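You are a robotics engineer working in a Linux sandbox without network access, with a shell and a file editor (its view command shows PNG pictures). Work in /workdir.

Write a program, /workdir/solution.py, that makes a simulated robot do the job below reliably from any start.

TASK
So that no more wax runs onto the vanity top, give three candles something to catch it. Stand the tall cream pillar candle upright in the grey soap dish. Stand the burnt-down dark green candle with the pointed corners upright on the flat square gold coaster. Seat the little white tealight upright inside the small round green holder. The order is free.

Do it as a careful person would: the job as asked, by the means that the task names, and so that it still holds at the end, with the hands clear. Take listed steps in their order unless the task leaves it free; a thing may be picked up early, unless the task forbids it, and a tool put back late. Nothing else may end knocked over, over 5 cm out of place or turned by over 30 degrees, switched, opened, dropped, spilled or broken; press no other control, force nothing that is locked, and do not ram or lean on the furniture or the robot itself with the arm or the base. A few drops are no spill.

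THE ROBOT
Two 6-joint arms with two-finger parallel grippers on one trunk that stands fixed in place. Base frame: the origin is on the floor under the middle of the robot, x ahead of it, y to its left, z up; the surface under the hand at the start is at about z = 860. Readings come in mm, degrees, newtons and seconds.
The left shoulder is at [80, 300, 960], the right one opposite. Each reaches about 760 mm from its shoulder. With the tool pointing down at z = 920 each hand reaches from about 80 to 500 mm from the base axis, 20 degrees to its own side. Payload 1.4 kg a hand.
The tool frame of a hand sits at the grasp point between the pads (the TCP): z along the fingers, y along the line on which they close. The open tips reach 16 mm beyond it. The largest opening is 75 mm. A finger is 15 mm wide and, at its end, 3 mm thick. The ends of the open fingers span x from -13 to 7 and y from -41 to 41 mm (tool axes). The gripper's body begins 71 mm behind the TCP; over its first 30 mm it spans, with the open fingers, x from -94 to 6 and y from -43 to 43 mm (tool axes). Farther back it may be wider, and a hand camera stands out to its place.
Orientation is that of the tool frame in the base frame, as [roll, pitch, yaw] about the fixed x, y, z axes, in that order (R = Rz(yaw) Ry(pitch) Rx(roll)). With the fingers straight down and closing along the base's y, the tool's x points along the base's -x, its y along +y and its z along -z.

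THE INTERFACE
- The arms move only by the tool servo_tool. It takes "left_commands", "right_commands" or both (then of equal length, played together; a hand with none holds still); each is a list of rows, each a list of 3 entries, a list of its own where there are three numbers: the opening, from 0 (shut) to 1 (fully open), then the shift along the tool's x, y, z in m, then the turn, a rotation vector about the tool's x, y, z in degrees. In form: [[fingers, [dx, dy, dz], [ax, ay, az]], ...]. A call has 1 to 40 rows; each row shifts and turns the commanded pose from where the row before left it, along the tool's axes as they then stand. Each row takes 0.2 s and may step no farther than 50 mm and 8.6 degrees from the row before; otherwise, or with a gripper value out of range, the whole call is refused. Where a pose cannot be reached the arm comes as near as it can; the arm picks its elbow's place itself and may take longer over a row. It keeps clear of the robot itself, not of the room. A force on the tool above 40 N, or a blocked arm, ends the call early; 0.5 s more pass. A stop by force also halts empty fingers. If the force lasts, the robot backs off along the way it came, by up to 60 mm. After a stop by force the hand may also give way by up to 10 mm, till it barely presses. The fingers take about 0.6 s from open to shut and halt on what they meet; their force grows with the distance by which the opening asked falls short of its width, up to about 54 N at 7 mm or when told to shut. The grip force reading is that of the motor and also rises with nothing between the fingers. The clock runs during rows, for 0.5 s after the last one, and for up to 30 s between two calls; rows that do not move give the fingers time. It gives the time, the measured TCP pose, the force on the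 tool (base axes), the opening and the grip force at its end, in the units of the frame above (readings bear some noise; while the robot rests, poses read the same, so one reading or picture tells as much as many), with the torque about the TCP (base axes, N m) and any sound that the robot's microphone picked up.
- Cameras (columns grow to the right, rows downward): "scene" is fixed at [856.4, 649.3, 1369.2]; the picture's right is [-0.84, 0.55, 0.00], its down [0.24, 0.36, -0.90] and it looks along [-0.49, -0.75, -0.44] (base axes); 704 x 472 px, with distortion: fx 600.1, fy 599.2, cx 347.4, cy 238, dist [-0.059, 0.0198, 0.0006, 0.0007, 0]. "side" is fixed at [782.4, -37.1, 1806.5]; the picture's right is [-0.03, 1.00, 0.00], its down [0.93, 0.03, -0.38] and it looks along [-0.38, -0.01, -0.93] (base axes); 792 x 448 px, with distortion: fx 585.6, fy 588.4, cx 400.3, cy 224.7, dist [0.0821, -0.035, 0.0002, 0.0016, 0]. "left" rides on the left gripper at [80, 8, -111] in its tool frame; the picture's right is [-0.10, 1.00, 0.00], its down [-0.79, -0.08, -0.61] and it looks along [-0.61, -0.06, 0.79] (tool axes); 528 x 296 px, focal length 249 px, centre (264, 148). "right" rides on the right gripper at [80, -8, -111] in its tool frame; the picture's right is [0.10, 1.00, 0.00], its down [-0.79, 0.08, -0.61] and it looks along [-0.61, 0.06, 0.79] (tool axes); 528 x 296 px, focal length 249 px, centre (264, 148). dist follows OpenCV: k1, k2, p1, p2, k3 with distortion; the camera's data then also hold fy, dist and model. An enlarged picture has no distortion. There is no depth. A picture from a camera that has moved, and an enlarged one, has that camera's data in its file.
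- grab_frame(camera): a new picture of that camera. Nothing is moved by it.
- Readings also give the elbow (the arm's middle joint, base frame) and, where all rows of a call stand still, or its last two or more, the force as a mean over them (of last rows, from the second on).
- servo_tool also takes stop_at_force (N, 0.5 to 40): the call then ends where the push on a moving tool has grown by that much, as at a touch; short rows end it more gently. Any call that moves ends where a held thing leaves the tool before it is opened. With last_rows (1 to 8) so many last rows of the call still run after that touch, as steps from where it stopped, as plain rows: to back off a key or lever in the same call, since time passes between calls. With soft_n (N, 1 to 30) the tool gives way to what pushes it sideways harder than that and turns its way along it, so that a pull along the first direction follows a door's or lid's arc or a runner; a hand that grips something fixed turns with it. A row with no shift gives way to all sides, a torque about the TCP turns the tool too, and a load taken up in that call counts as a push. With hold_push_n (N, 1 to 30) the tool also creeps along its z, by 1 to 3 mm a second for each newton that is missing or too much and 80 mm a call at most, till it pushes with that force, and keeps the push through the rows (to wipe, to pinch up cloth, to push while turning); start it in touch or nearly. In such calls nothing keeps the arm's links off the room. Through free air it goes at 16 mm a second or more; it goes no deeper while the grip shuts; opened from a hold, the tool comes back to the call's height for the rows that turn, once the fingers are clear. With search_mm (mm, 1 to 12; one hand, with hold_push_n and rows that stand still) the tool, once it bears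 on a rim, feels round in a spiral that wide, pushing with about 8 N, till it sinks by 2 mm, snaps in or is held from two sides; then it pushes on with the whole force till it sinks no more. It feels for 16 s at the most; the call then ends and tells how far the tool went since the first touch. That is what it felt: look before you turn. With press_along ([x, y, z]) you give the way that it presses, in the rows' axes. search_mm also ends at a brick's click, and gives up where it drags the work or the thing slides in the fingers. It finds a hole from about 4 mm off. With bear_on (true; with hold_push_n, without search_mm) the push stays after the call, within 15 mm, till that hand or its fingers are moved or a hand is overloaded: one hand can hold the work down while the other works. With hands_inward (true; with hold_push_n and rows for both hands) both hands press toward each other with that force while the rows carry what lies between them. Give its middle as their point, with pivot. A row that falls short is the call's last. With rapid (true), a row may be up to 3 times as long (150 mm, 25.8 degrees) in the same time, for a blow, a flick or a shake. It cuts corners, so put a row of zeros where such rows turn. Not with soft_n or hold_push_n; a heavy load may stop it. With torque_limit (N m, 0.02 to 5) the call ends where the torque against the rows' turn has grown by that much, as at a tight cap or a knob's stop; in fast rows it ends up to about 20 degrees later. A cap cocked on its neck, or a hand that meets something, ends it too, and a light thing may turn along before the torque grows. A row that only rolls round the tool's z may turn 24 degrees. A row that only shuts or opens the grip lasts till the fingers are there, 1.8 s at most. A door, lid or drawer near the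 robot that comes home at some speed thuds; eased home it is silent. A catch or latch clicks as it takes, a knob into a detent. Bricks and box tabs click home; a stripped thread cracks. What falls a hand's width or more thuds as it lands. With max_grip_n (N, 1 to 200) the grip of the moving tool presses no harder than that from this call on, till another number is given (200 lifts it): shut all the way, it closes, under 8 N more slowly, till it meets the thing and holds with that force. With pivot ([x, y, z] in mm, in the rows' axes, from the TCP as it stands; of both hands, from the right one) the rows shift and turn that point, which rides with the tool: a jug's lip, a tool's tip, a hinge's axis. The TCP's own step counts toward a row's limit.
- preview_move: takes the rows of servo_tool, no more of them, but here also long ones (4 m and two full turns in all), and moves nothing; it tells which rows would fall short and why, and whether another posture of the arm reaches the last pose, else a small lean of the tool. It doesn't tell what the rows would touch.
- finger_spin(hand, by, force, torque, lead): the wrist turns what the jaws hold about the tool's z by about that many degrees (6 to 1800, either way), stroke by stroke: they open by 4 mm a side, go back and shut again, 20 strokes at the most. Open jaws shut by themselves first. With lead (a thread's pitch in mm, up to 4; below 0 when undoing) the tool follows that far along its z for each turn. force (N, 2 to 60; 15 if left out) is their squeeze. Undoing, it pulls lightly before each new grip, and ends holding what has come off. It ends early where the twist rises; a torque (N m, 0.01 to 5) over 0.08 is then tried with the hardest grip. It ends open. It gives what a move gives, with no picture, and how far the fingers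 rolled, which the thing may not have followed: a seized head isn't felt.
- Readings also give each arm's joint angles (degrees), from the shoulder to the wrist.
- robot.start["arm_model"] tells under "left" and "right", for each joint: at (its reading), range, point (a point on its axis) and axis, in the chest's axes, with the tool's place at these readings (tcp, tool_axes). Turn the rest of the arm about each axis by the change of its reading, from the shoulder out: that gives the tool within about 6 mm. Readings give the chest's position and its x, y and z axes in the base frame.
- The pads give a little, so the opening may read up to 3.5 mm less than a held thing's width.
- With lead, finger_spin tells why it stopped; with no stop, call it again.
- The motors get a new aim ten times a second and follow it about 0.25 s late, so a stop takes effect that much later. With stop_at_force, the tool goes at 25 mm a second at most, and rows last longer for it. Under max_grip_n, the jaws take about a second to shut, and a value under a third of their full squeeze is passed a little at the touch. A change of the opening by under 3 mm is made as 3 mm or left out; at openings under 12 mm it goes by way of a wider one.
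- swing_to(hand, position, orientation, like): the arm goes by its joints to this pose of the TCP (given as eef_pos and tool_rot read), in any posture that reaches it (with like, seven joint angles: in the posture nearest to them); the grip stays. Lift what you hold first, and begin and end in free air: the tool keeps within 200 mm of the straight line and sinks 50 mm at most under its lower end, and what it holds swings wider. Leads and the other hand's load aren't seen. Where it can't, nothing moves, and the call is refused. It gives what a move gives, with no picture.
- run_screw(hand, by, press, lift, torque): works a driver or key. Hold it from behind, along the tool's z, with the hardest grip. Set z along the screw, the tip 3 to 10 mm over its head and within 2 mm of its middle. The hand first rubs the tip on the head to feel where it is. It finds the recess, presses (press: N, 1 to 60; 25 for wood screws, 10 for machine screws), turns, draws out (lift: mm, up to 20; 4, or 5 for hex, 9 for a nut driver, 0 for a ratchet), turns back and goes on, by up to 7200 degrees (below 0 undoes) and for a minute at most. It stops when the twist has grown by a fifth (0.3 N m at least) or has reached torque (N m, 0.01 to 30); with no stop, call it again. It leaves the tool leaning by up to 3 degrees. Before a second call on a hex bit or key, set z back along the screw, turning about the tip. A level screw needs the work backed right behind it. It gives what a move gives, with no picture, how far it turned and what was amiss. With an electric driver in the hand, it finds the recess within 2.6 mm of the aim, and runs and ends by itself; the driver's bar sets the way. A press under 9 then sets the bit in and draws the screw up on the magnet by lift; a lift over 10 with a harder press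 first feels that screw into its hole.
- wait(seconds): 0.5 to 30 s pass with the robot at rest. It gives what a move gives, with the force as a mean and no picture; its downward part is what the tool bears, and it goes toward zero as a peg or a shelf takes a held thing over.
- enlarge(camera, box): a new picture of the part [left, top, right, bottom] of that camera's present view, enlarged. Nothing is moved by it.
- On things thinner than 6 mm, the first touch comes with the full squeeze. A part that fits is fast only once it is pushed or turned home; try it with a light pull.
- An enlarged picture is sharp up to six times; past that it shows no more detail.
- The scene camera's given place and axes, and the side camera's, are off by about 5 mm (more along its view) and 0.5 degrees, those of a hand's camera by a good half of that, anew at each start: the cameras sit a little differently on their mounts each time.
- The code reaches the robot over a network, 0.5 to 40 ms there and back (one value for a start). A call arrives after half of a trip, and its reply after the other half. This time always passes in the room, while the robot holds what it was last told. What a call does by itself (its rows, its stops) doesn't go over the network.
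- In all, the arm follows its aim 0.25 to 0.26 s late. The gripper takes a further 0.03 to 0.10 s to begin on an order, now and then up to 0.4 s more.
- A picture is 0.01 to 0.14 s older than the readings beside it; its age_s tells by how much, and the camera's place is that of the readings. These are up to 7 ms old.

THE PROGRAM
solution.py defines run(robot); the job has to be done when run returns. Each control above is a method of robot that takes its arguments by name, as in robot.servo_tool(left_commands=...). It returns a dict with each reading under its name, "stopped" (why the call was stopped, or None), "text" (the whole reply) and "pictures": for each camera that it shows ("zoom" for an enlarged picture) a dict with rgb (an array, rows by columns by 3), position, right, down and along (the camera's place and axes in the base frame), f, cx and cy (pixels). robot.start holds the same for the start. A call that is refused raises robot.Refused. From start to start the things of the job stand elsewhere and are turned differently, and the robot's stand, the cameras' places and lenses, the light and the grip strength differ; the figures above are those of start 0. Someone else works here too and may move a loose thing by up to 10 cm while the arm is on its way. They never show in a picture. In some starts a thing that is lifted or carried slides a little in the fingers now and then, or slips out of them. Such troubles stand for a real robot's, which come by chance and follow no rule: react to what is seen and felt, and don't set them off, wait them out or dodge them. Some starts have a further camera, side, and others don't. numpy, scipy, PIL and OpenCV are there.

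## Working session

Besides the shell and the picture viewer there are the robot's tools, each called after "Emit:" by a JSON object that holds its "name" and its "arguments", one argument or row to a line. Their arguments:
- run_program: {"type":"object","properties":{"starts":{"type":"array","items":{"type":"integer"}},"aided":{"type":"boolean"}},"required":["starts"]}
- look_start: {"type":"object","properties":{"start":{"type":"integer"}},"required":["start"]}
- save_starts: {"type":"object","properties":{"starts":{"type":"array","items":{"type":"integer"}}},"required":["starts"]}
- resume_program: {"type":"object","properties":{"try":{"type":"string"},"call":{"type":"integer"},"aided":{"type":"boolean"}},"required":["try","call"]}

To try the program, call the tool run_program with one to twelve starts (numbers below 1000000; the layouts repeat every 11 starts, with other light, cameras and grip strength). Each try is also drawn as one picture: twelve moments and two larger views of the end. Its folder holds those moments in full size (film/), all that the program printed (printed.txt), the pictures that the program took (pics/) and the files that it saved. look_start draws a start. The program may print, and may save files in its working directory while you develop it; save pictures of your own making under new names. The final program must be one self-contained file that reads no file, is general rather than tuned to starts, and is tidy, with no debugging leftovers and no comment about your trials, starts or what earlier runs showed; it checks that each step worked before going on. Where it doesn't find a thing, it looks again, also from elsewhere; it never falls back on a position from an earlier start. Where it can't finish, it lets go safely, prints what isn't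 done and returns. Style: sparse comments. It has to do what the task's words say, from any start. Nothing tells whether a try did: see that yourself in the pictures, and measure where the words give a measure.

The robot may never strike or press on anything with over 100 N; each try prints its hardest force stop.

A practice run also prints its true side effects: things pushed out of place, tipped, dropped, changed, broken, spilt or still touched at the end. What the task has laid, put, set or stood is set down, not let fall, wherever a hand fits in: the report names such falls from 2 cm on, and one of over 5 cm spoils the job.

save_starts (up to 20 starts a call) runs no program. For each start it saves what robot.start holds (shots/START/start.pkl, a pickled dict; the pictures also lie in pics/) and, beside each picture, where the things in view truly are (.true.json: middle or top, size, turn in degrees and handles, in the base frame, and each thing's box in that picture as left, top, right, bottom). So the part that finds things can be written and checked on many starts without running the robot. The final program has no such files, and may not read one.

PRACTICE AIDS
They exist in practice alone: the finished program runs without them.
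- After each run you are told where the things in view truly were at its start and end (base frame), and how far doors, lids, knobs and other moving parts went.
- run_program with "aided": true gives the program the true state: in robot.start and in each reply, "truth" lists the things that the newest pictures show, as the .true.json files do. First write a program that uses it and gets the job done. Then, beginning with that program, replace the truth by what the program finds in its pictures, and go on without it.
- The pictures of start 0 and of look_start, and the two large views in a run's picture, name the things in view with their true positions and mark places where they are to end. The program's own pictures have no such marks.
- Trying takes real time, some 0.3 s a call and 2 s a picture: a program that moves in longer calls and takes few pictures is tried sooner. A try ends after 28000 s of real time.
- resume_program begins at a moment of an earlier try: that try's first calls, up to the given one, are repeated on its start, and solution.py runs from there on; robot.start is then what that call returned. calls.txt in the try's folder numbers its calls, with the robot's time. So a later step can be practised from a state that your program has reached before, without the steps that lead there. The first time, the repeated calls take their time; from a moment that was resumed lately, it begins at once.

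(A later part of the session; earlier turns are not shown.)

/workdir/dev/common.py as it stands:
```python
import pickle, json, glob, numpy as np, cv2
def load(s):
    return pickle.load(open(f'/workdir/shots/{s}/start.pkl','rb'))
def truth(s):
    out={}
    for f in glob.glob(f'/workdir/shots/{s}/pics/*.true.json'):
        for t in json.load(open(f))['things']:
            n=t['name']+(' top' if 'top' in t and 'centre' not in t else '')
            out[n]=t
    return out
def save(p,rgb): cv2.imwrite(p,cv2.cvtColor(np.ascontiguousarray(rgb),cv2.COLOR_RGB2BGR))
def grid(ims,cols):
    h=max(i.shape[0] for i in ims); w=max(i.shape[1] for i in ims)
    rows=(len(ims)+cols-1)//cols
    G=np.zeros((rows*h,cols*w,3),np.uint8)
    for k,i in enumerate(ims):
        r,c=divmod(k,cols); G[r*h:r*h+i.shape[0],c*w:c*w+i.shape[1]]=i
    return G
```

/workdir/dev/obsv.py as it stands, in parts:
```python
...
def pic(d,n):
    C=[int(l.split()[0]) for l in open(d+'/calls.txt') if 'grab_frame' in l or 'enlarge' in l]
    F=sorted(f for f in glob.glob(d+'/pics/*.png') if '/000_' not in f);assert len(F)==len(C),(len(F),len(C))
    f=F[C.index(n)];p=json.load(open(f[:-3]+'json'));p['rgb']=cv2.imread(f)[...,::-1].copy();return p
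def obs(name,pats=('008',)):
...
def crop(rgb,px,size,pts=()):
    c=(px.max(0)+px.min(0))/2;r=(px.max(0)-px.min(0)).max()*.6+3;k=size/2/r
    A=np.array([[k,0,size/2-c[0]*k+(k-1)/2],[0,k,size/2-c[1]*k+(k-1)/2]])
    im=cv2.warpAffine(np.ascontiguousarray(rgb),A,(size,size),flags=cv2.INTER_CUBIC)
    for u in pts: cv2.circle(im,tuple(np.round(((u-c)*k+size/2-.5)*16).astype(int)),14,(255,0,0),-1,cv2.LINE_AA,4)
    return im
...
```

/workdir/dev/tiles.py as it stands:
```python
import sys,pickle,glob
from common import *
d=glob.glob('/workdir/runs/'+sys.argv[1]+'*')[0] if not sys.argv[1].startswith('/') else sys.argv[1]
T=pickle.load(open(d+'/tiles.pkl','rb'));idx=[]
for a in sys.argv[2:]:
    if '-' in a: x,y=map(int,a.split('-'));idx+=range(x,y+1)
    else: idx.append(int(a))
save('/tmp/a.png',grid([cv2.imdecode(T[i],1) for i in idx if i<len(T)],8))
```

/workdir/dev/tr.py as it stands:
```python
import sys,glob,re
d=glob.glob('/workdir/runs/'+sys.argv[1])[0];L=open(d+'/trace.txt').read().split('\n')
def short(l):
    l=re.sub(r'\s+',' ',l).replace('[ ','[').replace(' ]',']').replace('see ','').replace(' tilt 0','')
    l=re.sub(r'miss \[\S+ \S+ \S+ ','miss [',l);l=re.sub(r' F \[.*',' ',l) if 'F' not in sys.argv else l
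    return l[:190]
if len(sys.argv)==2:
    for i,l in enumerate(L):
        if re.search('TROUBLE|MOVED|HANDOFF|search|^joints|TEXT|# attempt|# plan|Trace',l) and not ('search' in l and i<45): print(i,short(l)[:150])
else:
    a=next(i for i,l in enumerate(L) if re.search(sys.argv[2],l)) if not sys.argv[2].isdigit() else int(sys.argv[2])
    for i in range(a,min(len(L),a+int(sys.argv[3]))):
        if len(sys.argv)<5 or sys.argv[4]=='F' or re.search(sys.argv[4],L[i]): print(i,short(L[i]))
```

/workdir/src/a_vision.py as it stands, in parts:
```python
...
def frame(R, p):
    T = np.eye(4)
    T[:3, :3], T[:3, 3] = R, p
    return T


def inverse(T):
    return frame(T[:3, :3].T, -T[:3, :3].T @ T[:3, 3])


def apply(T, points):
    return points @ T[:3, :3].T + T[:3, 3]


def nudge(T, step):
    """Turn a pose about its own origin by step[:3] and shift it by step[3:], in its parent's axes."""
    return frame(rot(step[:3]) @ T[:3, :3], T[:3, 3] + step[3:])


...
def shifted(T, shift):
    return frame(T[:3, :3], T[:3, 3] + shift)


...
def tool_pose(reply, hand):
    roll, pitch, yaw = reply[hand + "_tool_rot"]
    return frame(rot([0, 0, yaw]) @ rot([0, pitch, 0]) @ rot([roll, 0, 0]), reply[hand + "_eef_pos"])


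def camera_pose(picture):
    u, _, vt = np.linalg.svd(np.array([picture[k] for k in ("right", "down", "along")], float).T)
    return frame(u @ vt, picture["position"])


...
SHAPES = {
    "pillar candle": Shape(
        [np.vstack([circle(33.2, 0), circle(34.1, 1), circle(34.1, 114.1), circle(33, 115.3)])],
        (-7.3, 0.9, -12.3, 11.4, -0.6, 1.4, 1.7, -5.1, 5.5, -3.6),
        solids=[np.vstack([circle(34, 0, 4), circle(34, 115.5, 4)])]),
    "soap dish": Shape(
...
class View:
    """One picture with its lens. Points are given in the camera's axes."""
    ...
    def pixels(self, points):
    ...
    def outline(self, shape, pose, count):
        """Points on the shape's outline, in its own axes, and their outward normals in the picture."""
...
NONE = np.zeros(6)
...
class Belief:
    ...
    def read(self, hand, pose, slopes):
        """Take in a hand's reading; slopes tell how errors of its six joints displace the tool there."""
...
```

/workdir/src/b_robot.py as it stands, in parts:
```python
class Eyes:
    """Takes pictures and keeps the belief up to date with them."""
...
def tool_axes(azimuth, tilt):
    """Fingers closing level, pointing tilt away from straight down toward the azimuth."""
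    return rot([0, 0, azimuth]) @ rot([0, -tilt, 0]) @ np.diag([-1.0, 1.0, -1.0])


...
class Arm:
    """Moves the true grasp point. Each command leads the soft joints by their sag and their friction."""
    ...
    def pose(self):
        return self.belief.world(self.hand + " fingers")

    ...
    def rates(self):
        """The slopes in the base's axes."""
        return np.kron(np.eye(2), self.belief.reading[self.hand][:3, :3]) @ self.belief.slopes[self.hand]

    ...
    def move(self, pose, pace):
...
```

```bash
cd /workdir/dev; python - <<'E'
import pickle,numpy as np
np.set_printoptions(precision=1,suppress=True,linewidth=200)
O=pickle.load(open('../runs/011_start1/obs.pkl','rb'))
for o in O:
    if o['name']=='green candle' and o['n'] in (256,272): print(o['truth'])
E
python tiles.py 011_start1 197 200 202 204 208 211 216 220 205 207 209 213 215 217 219 221 223 225 228 229 230 231 232 233
```

```text
{'name': 'burnt-down candle', 'centre': [546.0, -169.0, 901.0], 'size': [63.0, 60.0, 64.0], 'yaw': -89.0, 'tilt': 4, 'foot_top_z': [866.0, 935.0]}
{'name': 'burnt-down candle', 'centre': [546.0, -171.0, 894.0], 'size': [63.0, 60.0, 64.0], 'yaw': -91.0, 'tilt': 0, 'foot_top_z': [861.0, 926.0]}
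```

View /tmp/a.png

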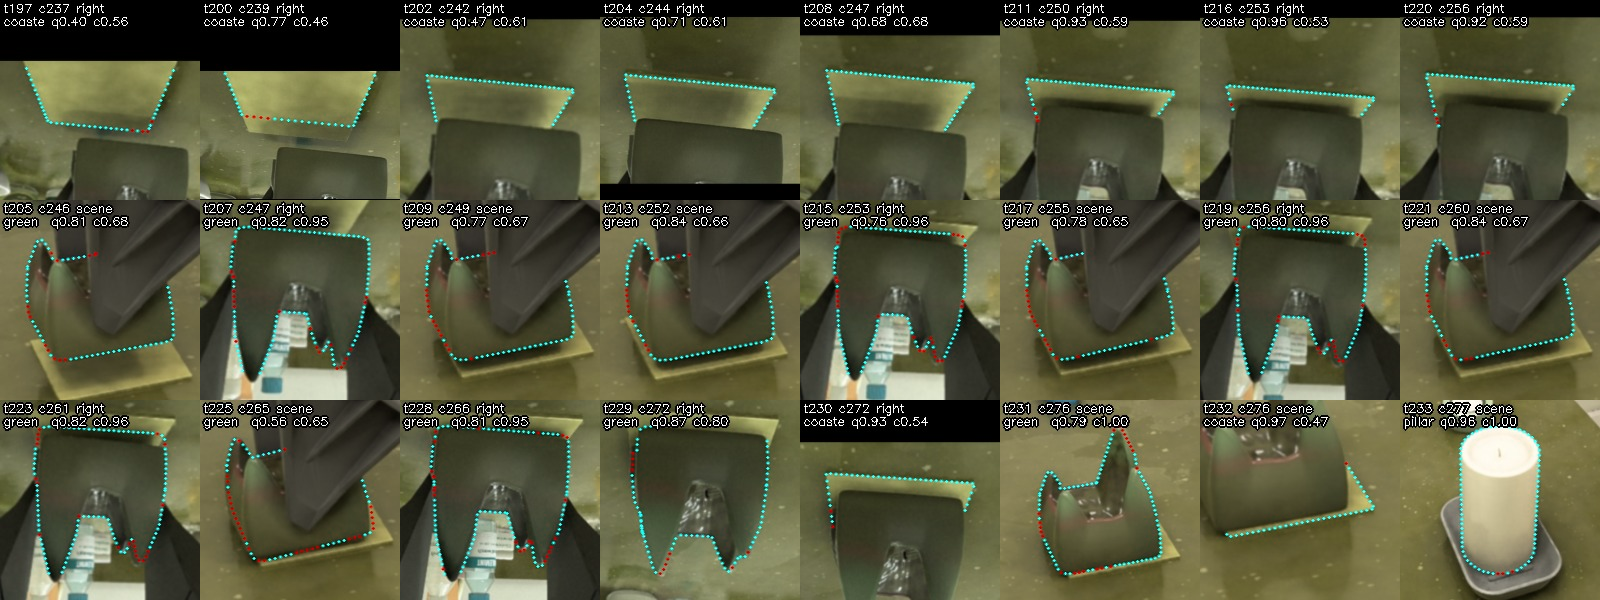

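```bash
cd /workdir/dev; cat obsv.py; ls ../runs/011_start1/pics | head -8; for s in 011_start1 011_start4 011_start7 011_start8 011_start10 009_start3; do grep -B6 -A2 "^# grip" ../runs/$s/trace.txt | grep "see" | sed 's/  */ /g' | cut -c1-120; echo; done
```

```text
import sys,pickle,glob,json
from common import *
exec(open('/workdir/src/a_vision.py').read())
np.set_printoptions(precision=2,suppress=True,linewidth=200)
def pic(d,n):
    C=[int(l.split()[0]) for l in open(d+'/calls.txt') if 'grab_frame' in l or 'enlarge' in l]
    F=sorted(f for f in glob.glob(d+'/pics/*.png') if '/000_' not in f);assert len(F)==len(C),(len(F),len(C))
    f=F[C.index(n)];p=json.load(open(f[:-3]+'json'));p['rgb']=cv2.imread(f)[...,::-1].copy();return p
def obs(name,pats=('008',)):
    out=[]
    for pat in pats:
      for d in sorted(glob.glob(f'/workdir/runs/{pat}*')):
        try: O=pickle.load(open(d+'/obs.pkl','rb'))
        except Exception: continue
        for o in O:
            if o['name']==name: o['d']=d;out.append(o)
    return out
def crop(rgb,px,size,pts=()):
    c=(px.max(0)+px.min(0))/2;r=(px.max(0)-px.min(0)).max()*.6+3;k=size/2/r
    A=np.array([[k,0,size/2-c[0]*k+(k-1)/2],[0,k,size/2-c[1]*k+(k-1)/2]])
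    im=cv2.warpAffine(np.ascontiguousarray(rgb),A,(size,size),flags=cv2.INTER_CUBIC)
    for u in pts: cv2.circle(im,tuple(np.round(((u-c)*k+size/2-.5)*16).astype(int)),14,(255,0,0),-1,cv2.LINE_AA,4)
    return im
if __name__=='__main__':
    name=sys.argv[1];O=obs(name,sys.argv[3:] or ('008',));print(len(O),O[0]['truth']);sh=SHAPES[name];ims=[];last=[]
    for o in O:
        e=inverse(o['rel'])[:3,3];u=e/norm(e)
        key=np.r_[u*10,np.log(norm(e))*3] if sh.period else np.r_[u[2]*14,np.log(norm(e))*3]
        if o['held'] or o['cover']<.9 or any(norm(key-k)<float(sys.argv[2]) for k in last): continue
        last.append(key);p=pic(o['d'],o['n']);v=View(o['cam'],p);px=v.pixels(apply(o['rel'],v.outline(sh,o['rel'],60)[0]))
        ims.append(crop((255*(p['rgb']/255)**.7).astype(np.uint8),px,320,px))
    print(len(ims));save('/tmp/a.png',grid(ims[:15],5))
000_left.json
000_left.png
000_right.json
000_right.png
000_scene.json
000_scene.png
000_side.json
000_side.png
 t30 c29 see pillar left q0.85 c0.80 k0.9 ok [588.4 119.1 860.2] yaw-1 lean0.1 d0.2 err [2.3 6.1 0.7] tilt 0 H [-0.4 -0.
 t31 c32 see pillar left q0.95 c0.56 k0.9 ok [588.3 119. 860.2] yaw-1 lean0.1 d0.1 err [2.2 6.1 0.7] tilt 0 H [-0.4 -0.2
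 t32 c34 see pillar left q0.92 c0.59 k0.9 ok [588. 119.2 860.2] yaw-1 lean0.0 d0.5 err [2. 6.2 0.7] tilt 0 H [-0.4 -0.2 
 t83 c100 see green right q0.91 c1.00 k0.9 ok HANDOFF [602.7 -25.1 860. ] yaw-0 lean0.1 d0.1 err [2.7 7. 0. ] tilt 0 H [
 t84 c103 see green right q0.92 c0.97 k0.9 ok [601.8 -25.3 860. ] yaw-1 lean0.2 d0.9 err [1.8 6.8 0. ] tilt 0 H [-2.7 1.
 t85 c107 see green right q0.85 c0.96 k0.9 ok [597.8 -27. 862.1] yaw0 lean0.4 d4.0 err [-1.3 7.3 2.1] tilt 0 H [-2.7 1.6
 t142 c162 see tealig left q1.00 c1.00 k0.9 ok [502.4 -66.9 860.1] yaw-3 lean0.1 d0.1 err [2.3 2.1 0.6] tilt 0 H [-0.3 0
 t143 c165 see tealig left q0.89 c1.00 k0.3 ok [502.4 -66.9 860.1] yaw-4 lean0.1 d0.0 err [2.4 2.1 0.6] tilt 0 H [-0.4 0
 t144 c167 see tealig left q0.93 c1.00 k0.3 ok [501.8 -66.1 860.4] yaw-4 lean0.6 d1.3 err [ 2.7 1.9 -0.1] tilt 0 H [-0.4
 t187 c219 see green right q0.72 c1.00 k0.9 ok HANDOFF [655.5 -89.6 859.7] yaw6 lean1.4 d0.0 err [ 2.6 4.2 -0.3] tilt 0 
 t188 c222 see green right q0.85 c0.95 k0.9 ok [655.4 -89.8 859.7] yaw6 lean1.4 d0.2 err [ 2.5 4. -0.3] tilt 0 H [-2.3 1
 t189 c225 see green right q0.79 c0.95 k0.9 ok [653.1 -90.6 860.9] yaw7 lean1.2 d2.3 err [-0.1 4.1 0.9] tilt 0 H [-2.3 1

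 t35 c31 see pillar left q0.89 c0.59 k0.7 ok [685.3 249.1 860.2] yaw-2 lean0.1 d0.6 err [ 1.4 -3. 0.7] tilt 0 H [ 0.1 -1
 t36 c36 see pillar left q0.91 c0.61 k0.6 ok [685.5 248.8 861.2] yaw-2 lean0.6 d1.3 err [ 2. -3.4 1.7] tilt 0 H [ 0. -1.
 t110 c116 see green right q0.49 c0.93 k0.6 FAIL [654.3 -33.4 859.8] yaw-1 lean0.2 d0.0 err [ 4.3 -1.3 -0.2] tilt 0 
 t111 c117 see green scene q0.62 c0.74 k0.8 ok [654.4 -33.3 859.8] yaw-0 lean0.2 d0.1 err [ 4.4 -1.2 -0.2] tilt 0 
 t112 c118 see green side q0.57 c0.43 k0.8 FAIL [654.4 -33.3 859.8] yaw-0 lean0.2 d0.0 err [ 4.4 -1.2 -0.2] tilt 0 
 t113 c119 see green right q0.53 c0.91 k0.6 FAIL [654.4 -33.3 859.8] yaw-0 lean0.2 d0.0 err [ 4.4 -1.2 -0.2] tilt 0 
 t114 c121 see green right q0.70 c0.87 k0.7 ok MOVED [648.8 -36.2 866.1] yaw1 lean3.7 d8.7 err [ 2.8 -2.8 6.1] tilt 0 H 
 t199 c198 see tealig right q1.00 c1.00 k1.0 ok [ 502.5 -109.7 860.1] yaw5 lean0.2 d0.0 err [ 4.5 -3.7 0.6] tilt 0 H [ -
 t200 c202 see tealig right q0.94 c1.00 k0.8 ok [ 502.5 -109.6 860.1] yaw5 lean0.2 d0.0 err [ 4.5 -3.7 0.6] tilt 0 H [ -
 t201 c204 see tealig right q0.96 c1.00 k0.6 ok [ 501.5 -109.3 860.7] yaw5 lean0.5 d0.9 err [ 4.5 -5.4 0.2] tilt 0 H [ -

 t27 c31 see pillar left q0.92 c0.99 k0.8 ok [651.2 136.8 860.1] yaw0 lean0.1 d0.7 err [-0.7 -6.2 0.6] tilt 0 H [ 0.6 -1
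 t28 c35 see pillar left q0.85 c0.56 k0.8 ok [651. 136.8 860.1] yaw0 lean0.1 d0.2 err [-0.9 -6.2 0.6] tilt 0 H [ 0.7 -1.
 t29 c37 see pillar left q0.97 c0.56 k0.7 ok [650.9 136.4 860.4] yaw0 lean0.4 d0.6 err [-1.5 -6.6 0.9] tilt 0 H [ 0.7 -1
 t82 c117 see green right q0.92 c0.97 k0.9 ok [650.9 -84.8 860.1] yaw-1 lean0.1 d0.1 err [ 0.9 -2.7 0.1] tilt 0 H [-1.7 
 t83 c119 see green right q0.84 c0.96 k0.9 ok [646.8 -86.6 861. ] yaw-0 lean0.4 d3.8 err [-1.9 -3.7 1. ] tilt 0 H [-1.7 
 t139 c180 see tealig right q1.00 c1.00 k1.0 ok [ 497.8 -180.5 859.9] yaw-10 lean0.2 d0.2 err [-2.2 -5.5 0.4] tilt 0 H [
 t140 c183 see tealig right q0.91 c1.00 k0.8 ok [ 497.9 -180.5 859.9] yaw-11 lean0.2 d0.0 err [-2.2 -5.5 0.4] tilt 0 H [
 t141 c185 see tealig right q0.93 c1.00 k0.6 ok [ 496.7 -180.5 860.2] yaw-11 lean0.3 d0.9 err [-2.3 -5.4 -0.3] tilt 0 H 

 t26 c32 see pillar left q0.98 c0.79 k0.9 ok [555.6 195.5 860.2] yaw0 lean0.0 d0.2 err [ 3.6 -1.5 0.7] tilt 0 H [-0.5 -0
 t27 c35 see pillar left q0.98 c0.60 k0.9 ok [555.4 195.9 860.2] yaw0 lean0.0 d0.4 err [ 3.4 -1.1 0.7] tilt 0 H [-0.5 -0
 t28 c37 see pillar left q0.96 c0.61 k0.9 ok [555.5 196.9 860.6] yaw0 lean0.5 d0.4 err [ 4. -0.4 0.1] tilt 0 H [-0.5 -0.
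 t78 c100 see green right q0.94 c1.00 k0.9 ok [552.5 19.5 860. ] yaw-0 lean0.1 d1.0 err [2.5 1.6 0. ] tilt 0 H [-0.8 -0.
 t79 c104 see green right q0.95 c0.97 k0.9 ok [551.7 19.4 860. ] yaw-1 lean0.2 d0.7 err [1.8 1.5 0. ] tilt 0 H [-1. -0.2
 t80 c107 see green right q0.83 c0.96 k0.9 ok [549. 19.2 862.3] yaw0 lean0.7 d3.4 err [-0.8 0.5 2.3] tilt 0 H [-1. -0.2 
 t160 c188 see tealig left q1.00 c1.00 k1.0 ok [393.4 45.1 860.2] yaw-81 lean0.2 d0.2 err [3.4 0.1 0.7] tilt 0 H [-0.9 -
 t161 c190 see tealig left q1.00 c1.00 k0.9 ok [393.4 45.1 860.2] yaw-81 lean0.2 d0.1 err [3.4 0.2 0.7] tilt 0 H [-0.9 -
 t162 c193 see tealig left q1.00 c1.00 k0.9 ok [393.3 44.9 860.2] yaw-81 lean0.3 d0.2 err [ 3.3 -0. 0.7] tilt 0 H [-0.9 
 t163 c195 see tealig left q0.90 c1.00 k0.8 ok [392.4 45.4 860.4] yaw-81 lean0.7 d1.6 err [ 3.5 -0.5 -0.1] tilt 0 H [-0.

 t27 c27 see pillar left q0.86 c0.79 k0.8 ok [573.7 199.7 860.2] yaw1 lean0.1 d0.4 err [-1.2 1.8 0.7] tilt 0 H [ 0.6 2.1
 t28 c30 see pillar left q0.94 c0.64 k0.8 ok [573.8 199.7 860.2] yaw1 lean0.1 d0.1 err [-1.1 1.7 0.7] tilt 0 H [ 0.6 2. 
 t29 c32 see pillar left q0.97 c0.65 k0.8 ok [573.9 200.1 860.2] yaw1 lean0.5 d0.7 err [-0.5 2.1 -0.3] tilt 0 H [ 0.6 2.
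 t83 c100 see green right q0.86 c1.00 k0.9 ok [594.7 21.4 859.9] yaw-1 lean0.1 d1.4 err [-5.3 3.4 -0.1] tilt 0 H [-0.2 0
 t84 c103 see green right q0.84 c0.95 k0.7 ok [594.3 21.3 859.9] yaw-1 lean0.1 d0.5 err [-5.8 3.3 -0.1] tilt 0 H [-0.2 0
 t85 c106 see green right q0.78 c0.95 k0.9 ok [592.1 21.3 861.2] yaw-0 lean0.4 d2.6 err [-8.1 3.1 1.2] tilt 0 H [-0.2 0.
 t137 c156 see tealig left q1.00 c1.00 k0.9 ok [391.6 38.6 859.9] yaw-10 lean0.4 d0.0 err [-6.5 2.5 0.4] tilt 0 H [ 0.3 
 t138 c159 see tealig left q0.99 c1.00 k0.6 ok [391.6 38.4 859.9] yaw-11 lean0.4 d0.2 err [-6.4 2.4 0.4] tilt 0 H [ 0.2 
 t139 c161 see tealig left q0.96 c0.99 k0.5 ok [391.4 39.8 861. ] yaw-11 lean0.4 d1.5 err [-7.6 2.7 1.5] tilt 0 H [ 0.2 

 t40 c34 see pillar left q0.93 c1.00 k0.9 ok [615.8 228.4 860.3] yaw-1 lean0.1 d0.3 err [-1.2 -1.5 0.8] tilt 0 H [0.6 3.
 t41 c37 see pillar left q0.92 c0.60 k0.9 ok [616. 228. 860.3] yaw-1 lean0.1 d0.4 err [-1. -1.9 0.8] tilt 0 H [0.5 3.3 0
 t42 c40 see pillar left q0.96 c0.60 k0.8 ok [615.6 226.9 860.6] yaw-1 lean0.3 d0.2 err [-1.1 -1. 1.1] tilt 0 H [0.5 3.3
 t116 c130 see green right q0.83 c1.00 k0.9 ok [597.5 16.4 859.9] yaw-1 lean0.1 d0.5 err [-2.5 -1.6 -0.1] tilt 0 H [ 0.5
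 t117 c133 see green right q0.87 c0.98 k0.9 ok [597.2 16.3 859.9] yaw-1 lean0.1 d0.3 err [-2.8 -1.6 -0.1] tilt 0 H [ 0.4
 t118 c135 see green right q0.86 c0.97 k0.9 ok MOVED [595.5 17. 862.5] yaw2 lean1.6 d3.2 err [-5.5 -2.9 1.4] tilt 2 H [ 
 t179 c199 see tealig left q1.00 c1.00 k0.9 ok [428.6 7.9 860.1] yaw1 lean0.2 d0.1 err [-4.4 -1.1 0.6] tilt 0 H [-0.2 3.
 t180 c202 see tealig left q0.98 c1.00 k0.7 ok [428.5 7.8 860.1] yaw1 lean0.2 d0.1 err [-4.5 -1.2 0.6] tilt 0 H [-0.2 3.
 t181 c204 see tealig left q0.91 c1.00 k0.6 ok [427.2 8.9 861.5] yaw1 lean0.3 d2.3 err [-5.8 -0.1 1. ] tilt 0 H [-0.2 3.
```

```bash
cd /workdir/dev; python tr.py 011_start4 176 32 | cut -c1-170; python - <<'E'
from obsv import *
d='/workdir/runs/011_start4'
T=pickle.load(open(d+'/tiles.pkl','rb'))
ims=[cv2.resize(cv2.imdecode(T[i],1),(300,300)) for i in (109,110,111,113,114)]
A=grid(ims,5)
B=grid([cv2.resize(pic(d,n)['rgb'],(750,420)) for n in (111,116)],2)
save('/tmp/a.png',np.vstack([A,B]))
E
```

```text
176  t104 c101 holder side q0.83 c0.75 k1.0 ok [513.7 12.4 860.3] yaw0 lean0.1 d0.3 err [1.7 -3.6 0.3] 
177  t105 c101 coaste side q1.00 c0.55 k1.0 ok [591.9 -173.4 859.8] yaw90 lean0.1 d0.1 err [1.9 -3.4 -0.2] 
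178  t106 c102 green right q0.60 c1.00 k0.9 ok [655.2 -33.7 859.8] yaw-0 lean0.2 d3.6 err [5.2 -1.6 -0.2] H [2.7 0.4 0.6 12.5 -7.8 -6.1]
179  c103 94s mv r n3 at [576.4 -52.1 950.8] miss [-10.9 -10.5 -5.1] sag [0.3 -0.6 0.7] gap 75.0 0.0 
180  t107 c104 green right q0.86 c1.00 k0.9 ok HANDOFF [654.7 -33.5 859.8] yaw-0 lean0.2 d0.6 err [4.7 -1.4 -0.2] H [-0.4 2.5 0. 7.5 -10.1 2.9]
181  c105 96s mv r n3 at [590. -41.5 940.5] miss [-0. -1. -0.3] sag [0.1 -0.1 0.] gap 75.0 0.2 
182  t108 c106 green right q0.80 c1.00 k0.9 ok [654.4 -33.4 859.8] yaw-1 lean0.2 d0.4 err [4.4 -1.3 -0.2] H [-0.9 2.4 0.2 8.3 -10.8 4.]
183  c107 98s mv r n3 at [602.7 -39. 926.4] miss [-0.4 0.7 -1.] sag [0. -0.1 -0.] gap 75.0 0.0 
184  c108 99s mv r n3 at [617.9 -37. 917.4] miss [1.4 0.5 1.4] sag [0.1 -0.2 0.1] gap 75.0 0.0 
185  c109 100s mv r n2 at [617.8 -36.2 918.3] miss [1.2 1.3 2.3] sag [0.1 0.4 0.1] gap 75.0 0.1 
186  c110 101s mv r n1 at [615.8 -36.8 913.8] miss [-0.8 0.7 -2.3] sag [0.1 0.1 0.3] gap 75.0 0.1 
187  t109 c111 green right q0.92 c1.00 k0.9 ok HANDOFF [654.3 -33.4 859.8] yaw-1 lean0.2 d0.1 err [4.3 -1.3 -0.2] H [-1.8 3.2 0.9 3.7 -9.5 4.4]
188  c112 102s mv r n4 at [631.5 -35.7 896.] miss [-2.2 -0.9 -4.4] sag [0.1 -0.3 0.2] gap 75.0 0.1 
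189  c113 104s mv r n3 at [650.8 -32.9 887.6] miss [1.5 1. 1.8] sag [-0.2 0.6 -0.4] gap 75.0 0.0 
190  c114 105s mv r n3 at [650.5 -32.7 884.] miss [1.2 1.2 -1.9] sag [-0.4 0.6 -0.] gap 75.0 0.1 
191  c115 106s mv r n1 at [649.8 -33. 885.9] miss [0.5 0.9 0.] sag [-0.4 0.2 0.3] gap 75.0 0.1 
192  t110 c116 green right q0.49 c0.93 k0.6 FAIL [654.3 -33.4 859.8] yaw-1 lean0.2 d0.0 err [4.3 -1.3 -0.2] 
193  t111 c117 green scene q0.62 c0.74 k0.8 ok [654.4 -33.3 859.8] yaw-0 lean0.2 d0.1 err [4.4 -1.2 -0.2] 
194  t112 c118 green side q0.57 c0.43 k0.8 FAIL [654.4 -33.3 859.8] yaw-0 lean0.2 d0.0 err [4.4 -1.2 -0.2] 
195  t113 c119 green right q0.53 c0.91 k0.6 FAIL [654.4 -33.3 859.8] yaw-0 lean0.2 d0.0 err [4.4 -1.2 -0.2] 
196 # grip right green candle
197  c120 112s mv r n3 at [647.2 -35.3 884.5] miss [-2.1 -1.4 -1.4] sag [-0.4 0.2 -0.4] gap 61.7 33.8 
198  t114 c121 green right q0.70 c0.87 k0.7 ok MOVED [648.8 -36.2 866.1] yaw1 lean3.7 d8.7 err [2.8 -2.8 6.1] H [-2. 3.2 0.6 3.7 -9.5 4.5]
199 # lift right green candle
200  c122 114s mv r n4 at [641.8 -36.4 891.4] miss [0.1 -0.2 -4.6] sag [-1.1 0.4 -1.1] gap 61.7 34.2 
201  c123 116s mv r n4 at [638.2 -35.9 908.6] miss [1.4 0.8 0.6] sag [-1.2 0.5 -1.] gap 61.7 34.2 
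202  t115 c124 green scene q0.82 c0.74 k0.8 ok [644.6 -34.6 885.2] yaw1 lean2.5 d7.3 err [5.3 1.6 2.2] 
203  t116 c125 green side q0.85 c0.43 k0.7 ok [644.4 -36. 884.5] yaw1 lean2.3 d1.6 err [5.1 0.1 1.5] 
204  t117 c125 coaste side q1.00 c0.53 k1.0 ok [594.7 -172.3 859.8] yaw90 lean0.1 d0.3 err [4.7 -2.3 -0.2] 
205  t118 c126 green right q0.78 c0.85 k0.8 ok [644.1 -36. 884.1] yaw1 lean1.9 d0.5 err [4.8 -0.2 1.] H [-1.6 2.6 0.4 6.5 -8.8 10.6]
206 # carry right green candle [594.7 -172.3 884.8]
207  c127 118s mv r n4 at [626.8 -69.9 904.2] miss [-1.3 -0.3 2.3] sag [-1.2 0.8 -1.6] gap 61.7 34.1 
```

View /tmp/a.png

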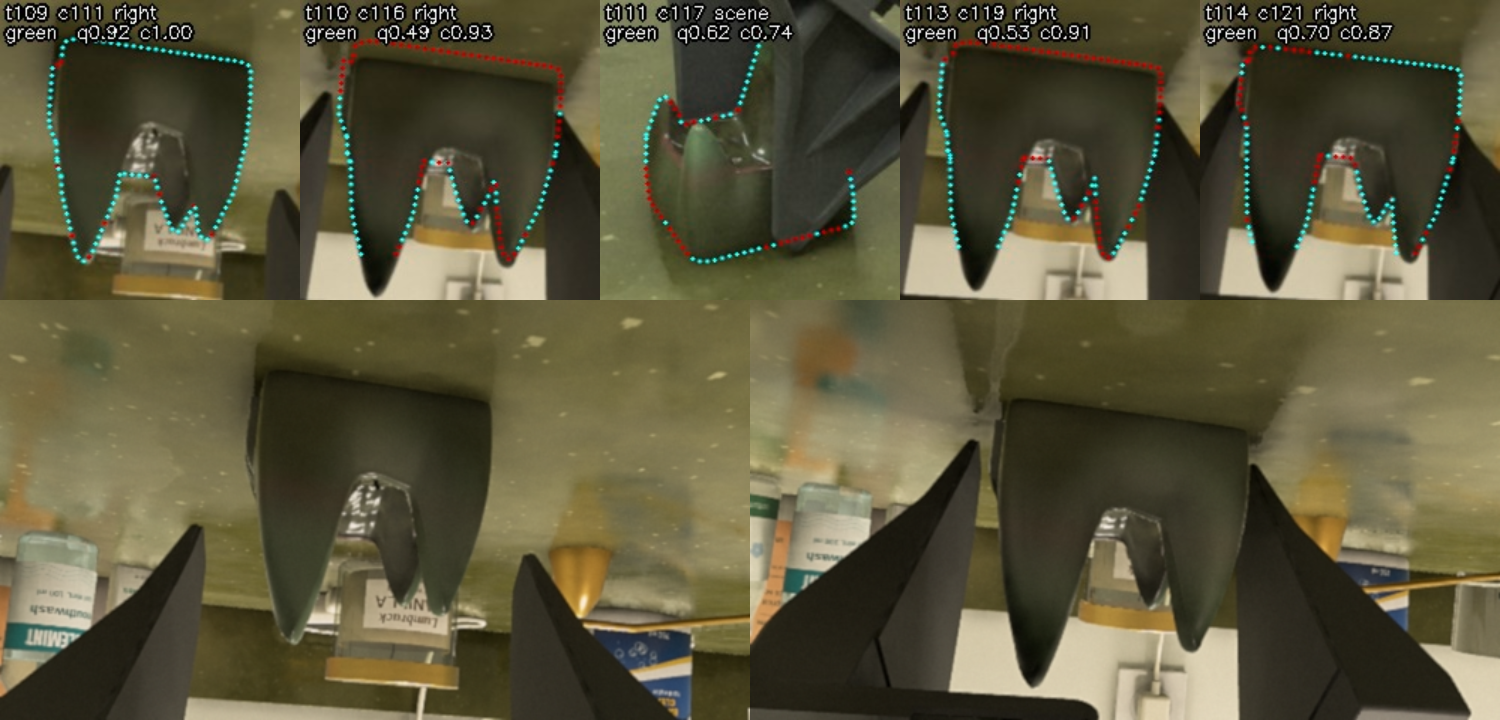

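```bash
cd /workdir; cat > dev/exp_play.py <<'E'

import pickle
def run(robot):
    eyes=Eyes(robot);b=eyes.belief
    arm=Arm(robot,b,'right');out=[]
    arm.move(shifted(arm.pose(),[-20,0,130]),30)
    for tilt,p in ((20,[430,-300,960]),(45,[480,-290,940])):
        G=frame(tool_axes(5,tilt),p)
        arm.move(G,30);arm.move(G,4)
        def shot(tag):
            pic=robot.grab_frame(camera='right')['pictures']['right'];out.append((tag,arm.angles,arm.rates(),tool_pose(robot.wait(seconds=.5),'right'),pic))
        shot('ref')
        for j in range(6):
            for s in (1,-1):
                arm.move(nudge(G,arm.rates()[:,j]*s*(2.5 if j<3 else 6)),8);arm.move(G,4);shot('j%d from %+d'%(j,s))
    pickle.dump(out,open('play.pkl','wb'))
E
cat src/a_vision.py src/b_robot.py dev/exp_play.py > solution.py
```

```text
(no output)
```

Emit:
{"name": "run_program", "arguments": {
  "starts": [4],
  "aided": true
}}

```text
start 4: the program ran to its end; ended at 100 s after 105 calls; force stops 0; side effects: none; picture: runs/012_start4/film.png
truly, at the start (base frame, mm): pillar candle middle [683.0, 252.0, 919.0], turned 4.0 degrees; soap dish middle [555.0, 312.0, 872.0], turned -101.0 degrees; burnt-down candle middle [650.0, -32.0, 892.0], turned -90.0 degrees; candle coaster middle [590.0, -170.0, 861.0], turned -90.0 degrees; tealight middle [498.0, -106.0, 868.0], turned -24.0 degrees; tealight holder top [512.0, 16.0, 868.0], turned 90.0 degrees; lighter safety slide middle [490.0, -434.0, 882.0], slid to 0.0 (shut 0.0, open 10.0); candle lighter middle [490.0, -504.0, 870.0], turned -90.0 degrees; lighter button middle [490.0, -484.0, 884.0], slid to -0.0 (shut 0.0, open 5.0); plastic scraper middle [570.0, -435.0, 867.0], turned -90.0 degrees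; tealight holder middle [512.0, 16.0, 873.0], turned 90.0 degrees; small dish middle [705.0, -295.0, 875.0], turned -90.0 degrees; face cloth middle [518.0, 648.0, 863.0], its own corners [[425.0, 745.0, 863.0], [419.0, 561.0, 864.0], [605.0, 554.0, 863.0], [610.0, 738.0, 863.0]], 100% lying open; corner cabinet drawer middle [700.0, -455.0, 737.0], slid to 0.0 (shut 0.0, open 615.0); candle snuffer middle [763.0, 190.0, 877.0], turned 88.0 degrees; top vanity drawer middle [701.0, 80.0, 742.0], slid to 0.0 (shut 0.0, open 615.0)
truly, at the end (base frame, mm): pillar candle middle [683.0, 252.0, 919.0], turned 4.0 degrees; soap dish middle [555.0, 312.0, 872.0], turned -101.0 degrees; burnt-down candle middle [650.0, -32.0, 892.0], turned -90.0 degrees; candle coaster middle [590.0, -170.0, 861.0], turned -90.0 degrees; tealight middle [498.0, -106.0, 868.0], turned -24.0 degrees; tealight holder top [512.0, 16.0, 868.0], turned 90.0 degrees; lighter safety slide middle [490.0, -434.0, 882.0], slid to 0.0 (shut 0.0, open 10.0); plastic scraper middle [570.0, -435.0, 867.0], turned -90.0 degrees; candle lighter middle [490.0, -504.0, 870.0], turned -90.0 degrees; lighter button middle [490.0, -484.0, 884.0], slid to -0.0 (shut 0.0, open 5.0); small dish middle [705.0, -295.0, 875.0], turned -90.0 degrees; tealight holder middle [512.0, 16.0, 873.0], turned 90.0 degrees; hair dryer middle [766.0, -539.0, 883.0], turned -90.0 degrees; bath oil bottle middle [839.0, -291.0, 919.0], turned -125.0 degrees; bath oil cap middle [839.0, -291.0, 975.0], turned -125.0 degrees; face cloth middle [518.0, 648.0, 863.0], its own corners [[425.0, 745.0, 863.0], [419.0, 561.0, 864.0], [605.0, 554.0, 863.0], [610.0, 738.0, 863.0]], 100% lying open
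truly, parts that move: lighter safety slide slides from 0 (shut) to 10 (open) mm: 0 at the start, 0 to 0 on the way, 0 at the end; lighter button slides from 0 (shut) to 5 (open) mm: -0 at the start, -0 to -0 on the way, -0 at the end; corner cabinet drawer slides from 0 (shut) to 615 (open) mm: 0 at the start, 0 to 0 on the way, 0 at the end; top vanity drawer slides from 0 (shut) to 615 (open) mm: 0 at the start, 0 to 0 on the way, 0 at the end
```

```bash
cd /workdir/dev; cat > play.py <<'E'
import pickle,sys
exec(open('/workdir/src/a_vision.py').read())
np.set_printoptions(precision=2,suppress=True,linewidth=200)
O=pickle.load(open(sys.argv[1]+'/play.pkl','rb'))
K=np.array([[249,0,263.5],[0,249,147.5],[0,0,1.]])
for tag,q,J,T,p in O:
    g=cv2.cvtColor(p['rgb'],cv2.COLOR_RGB2GRAY);C=camera_pose(p)
    if tag=='ref':
        print(q)
        g0,C0,J0,q0=g,C,J,q;m=np.zeros_like(g);m[5:150,10:-10]=1
        if q[4]>40: m[150:200,180:350]=1
        u0=cv2.goodFeaturesToTrack(g,150,.005,7,mask=m)
        r=np.c_[(u0[:,0]-K[:2,2])/249,np.ones(len(u0))]@C[:3,:3].T;P=C[:3,3]+r*((860-C[2,3])/r[:,2:]);continue
    u,ok,e=cv2.calcOpticalFlowPyrLK(g0,g,u0,None,winSize=(15,15));ok=ok[:,0]>0
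    def res(s):
        X=apply(inverse(nudge(C,s)),P[ok]);return (X[:,:2]/X[:,2:]*249+K[:2,2]-u[ok,0]).ravel()
    from scipy.optimize import least_squares
    mount=inverse(T)@C
    def resj(x):
        X=apply(inverse(nudge(T,J@x)@mount),P[ok]);return np.r_[(X[:,:2]/X[:,2:]*249+K[:2,2]-u[ok,0]).ravel(),x*.3]
    s=least_squares(resj,np.zeros(6),loss='cauchy',f_scale=.3)
    print(tag,'dq',np.delete(q-q0,2),'joint err',s.x,'tcp',J@s.x,'rms0 %.2f rms %.2f'%(np.median(abs(resj(NONE))),np.median(abs(s.fun))))
E
python play.py ../runs/012_start4 | sed 's/  */ /g'
```

```text
[-0.3 12.7 0. 95. 52.4 88.3 -5. ]
j0 from +1 dq [ 0.1 -0.1 0.1 0.2 -0.2 0. ] joint err [ 0.02 -0.06 0.31 -0.34 -0.15 -0.15] tcp [ 0.09 -0.1 0.21 0.04 0.48 -0.95] rms0 1.39 rms 0.89
j0 from -1 dq [ 0. -0.1 0. 0.2 -0.2 0.1] joint err [-0.2 -0.05 0.07 -0.06 -0.04 -0.03] tcp [ 0.03 -0.04 -0.17 -0.06 -1.23 -0.02] rms0 0.74 rms 0.11
j1 from +1 dq [ 0.2 -0.1 0. 0.3 -0.1 0. ] joint err [-0.2 -0.12 0.35 -0.34 -0.19 -0.13] tcp [ 0.14 -0.12 -0.01 -0.12 -0.84 -0.8 ] rms0 0.82 rms 0.54
j1 from -1 dq [ 0. 0.1 0.2 -0.2 -0.2 0.2] joint err [ 0. -0.05 -0. -0.03 -0.11 -0.08] tcp [ 0.08 -0.09 0.11 0.17 0.29 0.32] rms0 0.64 rms 0.10
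j2 from +1 dq [ 0. -0.1 -0.3 0.2 -0.3 0.2] joint err [ 0.01 -0.17 0.42 -0.37 -0.08 -0.06] tcp [ 0.05 -0.12 0.1 -0.33 0.27 -0.88] rms0 0.78 rms 0.39
j2 from -1 dq [ 0. -0.1 -0.5 0.3 -0.2 0.2] joint err [-0.16 -0.12 0.36 -0.46 -0.34 -0.4 ] tcp [ 0.18 -0.23 0.33 0.35 -0.35 -0.77] rms0 1.02 rms 0.72
j3 from +1 dq [ 0. -0.1 -0.2 0.6 -0.2 0. ] joint err [ 0.11 -0.14 0.27 -0.26 0.02 0.03] tcp [-0.01 -0.13 0.08 -0.11 0.66 -0.35] rms0 0.44 rms 0.17
j3 from -1 dq [ 0.2 -0.2 -0.1 0.1 0. 0.1] joint err [-0.17 -0.05 0.22 -0.21 -0.23 -0.12] tcp [ 0.18 -0.04 0.02 -0.09 -0.51 -0.67] rms0 0.34 rms 0.10
j4 from +1 dq [ 0.1 -0.1 -0.1 0.1 0.1 0.1] joint err [-0.11 -0.06 0.19 -0.19 -0.07 -0.13] tcp [ 0.03 -0.07 0.04 -0.01 -0.6 -0.47] rms0 0.37 rms 0.21
j4 from -1 dq [ 0.1 -0.1 -0.1 0. -0.3 0.1] joint err [-0.08 -0.09 0.28 -0.3 -0.25 -0.11] tcp [ 0.19 -0.11 0.11 0.02 0.12 -0.67] rms0 0.41 rms 0.15
j5 from +1 dq [ 0. 0. 0. -0.1 -0.1 0.5] joint err [ 0.05 -0.1 0.22 -0.31 -0.1 0.09] tcp [ 0.13 -0.18 0.01 0.29 0.7 -0.31] rms0 0.67 rms 0.20
j5 from -1 dq [ 0.1 0. 0. 0. -0.1 -0.2] joint err [ 0.02 -0.04 0.04 -0.03 -0.17 -0.16] tcp [ 0.1 -0.04 0.22 -0.03 0.47 0.08] rms0 0.77 rms 0.30
[ 0.3 5.1 0. 118. 12.1 86.9 -3.4]
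j0 from +1 dq [ 0.3 -0.1 -0.4 0.2 0.1 0.3] joint err [ 0.12 0.05 -0.03 -0.07 -0.05 -0.2 ] tcp [-0.1 -0.07 0.3 0.37 0.91 0.07] rms0 1.76 rms 0.95
j0 from -1 dq [ 0. 0. -0.4 0.4 -0.1 0.4] joint err [-0.1 -0.12 0.05 -0.04 0.07 -0.06] tcp [-0.08 -0.11 -0.11 -0.06 -0.97 0.57] rms0 0.82 rms 0.20
j1 from +1 dq [ 0. 0.1 -0.4 0.4 -0.3 0. ] joint err [ 0.12 -0.05 0.05 -0.06 0.16 0.02] tcp [-0.1 -0.06 -0.01 -0.02 0.4 0.16] rms0 0.48 rms 0.41
j1 from -1 dq [ 0.2 0. -0.1 -0.1 0. 0.1] joint err [-0.11 -0.06 -0.04 0.03 0.01 -0.09] tcp [-0.07 -0.08 -0.05 0.14 -0.86 0.62] rms0 0.94 rms 0.35
j2 from +1 dq [ 0.1 -0.1 -0.4 0.6 -0.2 0.1] joint err [ 0.03 -0.08 0.08 -0.02 -0.02 -0.07] tcp [-0.04 -0.03 0.09 -0.26 0.18 0.1 ] rms0 0.31 rms 0.12
j2 from -1 dq [ 0.2 -0.1 -0.6 0.6 -0.1 0.1] joint err [ 0.1 -0.11 0.04 -0.24 0.17 -0.04] tcp [-0.15 -0.32 0.01 0.7 0.19 1.09] rms0 1.50 rms 0.53
j3 from +1 dq [ 0. -0.2 -0.5 0.9 -0.2 0.1] joint err [-0.36 -0.08 0.15 0.05 -0.4 -0.46] tcp [-0.04 0.08 0.24 -0.82 -1.86 -0.46] rms0 1.71 rms 1.64
j3 from -1 dq [ 0.2 -0.3 -0.2 -0.1 0.1 0.2] joint err [ 0.04 -0.08 0.12 -0.49 0.05 -0.08] tcp [-0.09 -0.46 0.06 1.16 0.08 0.98] rms0 1.76 rms 0.25
j4 from +1 dq [ 0.1 0. -0.4 0.6 0.4 0.3] joint err [-0.01 -0.09 0.09 -0.04 0.08 -0.03] tcp [-0.07 -0.03 -0.05 -0.29 -0.34 0.1 ] rms0 0.45 rms 0.32
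j4 from -1 dq [ 0. -0.2 -0.4 0.2 -0.5 0.1] joint err [ 0.19 -0.01 0.05 -0.11 0.02 -0.06] tcp [-0.06 -0.07 0.21 0.08 1.26 -0.03] rms0 1.22 rms 0.41
j5 from +1 dq [ 0.1 -0.1 -0.3 0.3 0. 0.4] joint err [ 0.05 -0.02 -0.02 -0.03 -0.04 0.05] tcp [ 0.07 -0.06 0.04 0.17 0.5 0.29] rms0 0.56 rms 0.20
j5 from -1 dq [ 0.2 -0.1 -0.3 0.2 0.1 0. ] joint err [-0.02 -0.12 0.03 0.03 0.06 -0.06] tcp [-0.09 -0.06 -0.02 -0.17 -0.38 0.57] rms0 0.81 rms 0.60
```

```bash
cd /workdir/dev; cat > post.py <<'E'
from obsv import *
# post.py RUN NAME n...  : posterior outlines, large
d=glob.glob('/workdir/runs/'+sys.argv[1])[0];name=[n for n in SHAPES if n.startswith(sys.argv[2])][0];ims=[]
for o in pickle.load(open(d+'/obs.pkl','rb')):
    if o['name']==name and str(o['n']) in sys.argv[3:]:
        p=pic(d,o['n']);v=View(o['cam'],p);px=v.pixels(apply(o['rel'],v.outline(SHAPES[name],o['rel'],60)[0]))
        ims.append(crop((255*(p['rgb']/255)**.55).astype(np.uint8),px,390,px))
save('/tmp/a.png',grid(ims,4))
E
python post.py 011_start4 green 102 104 106 111
```

```text
(no output)
```

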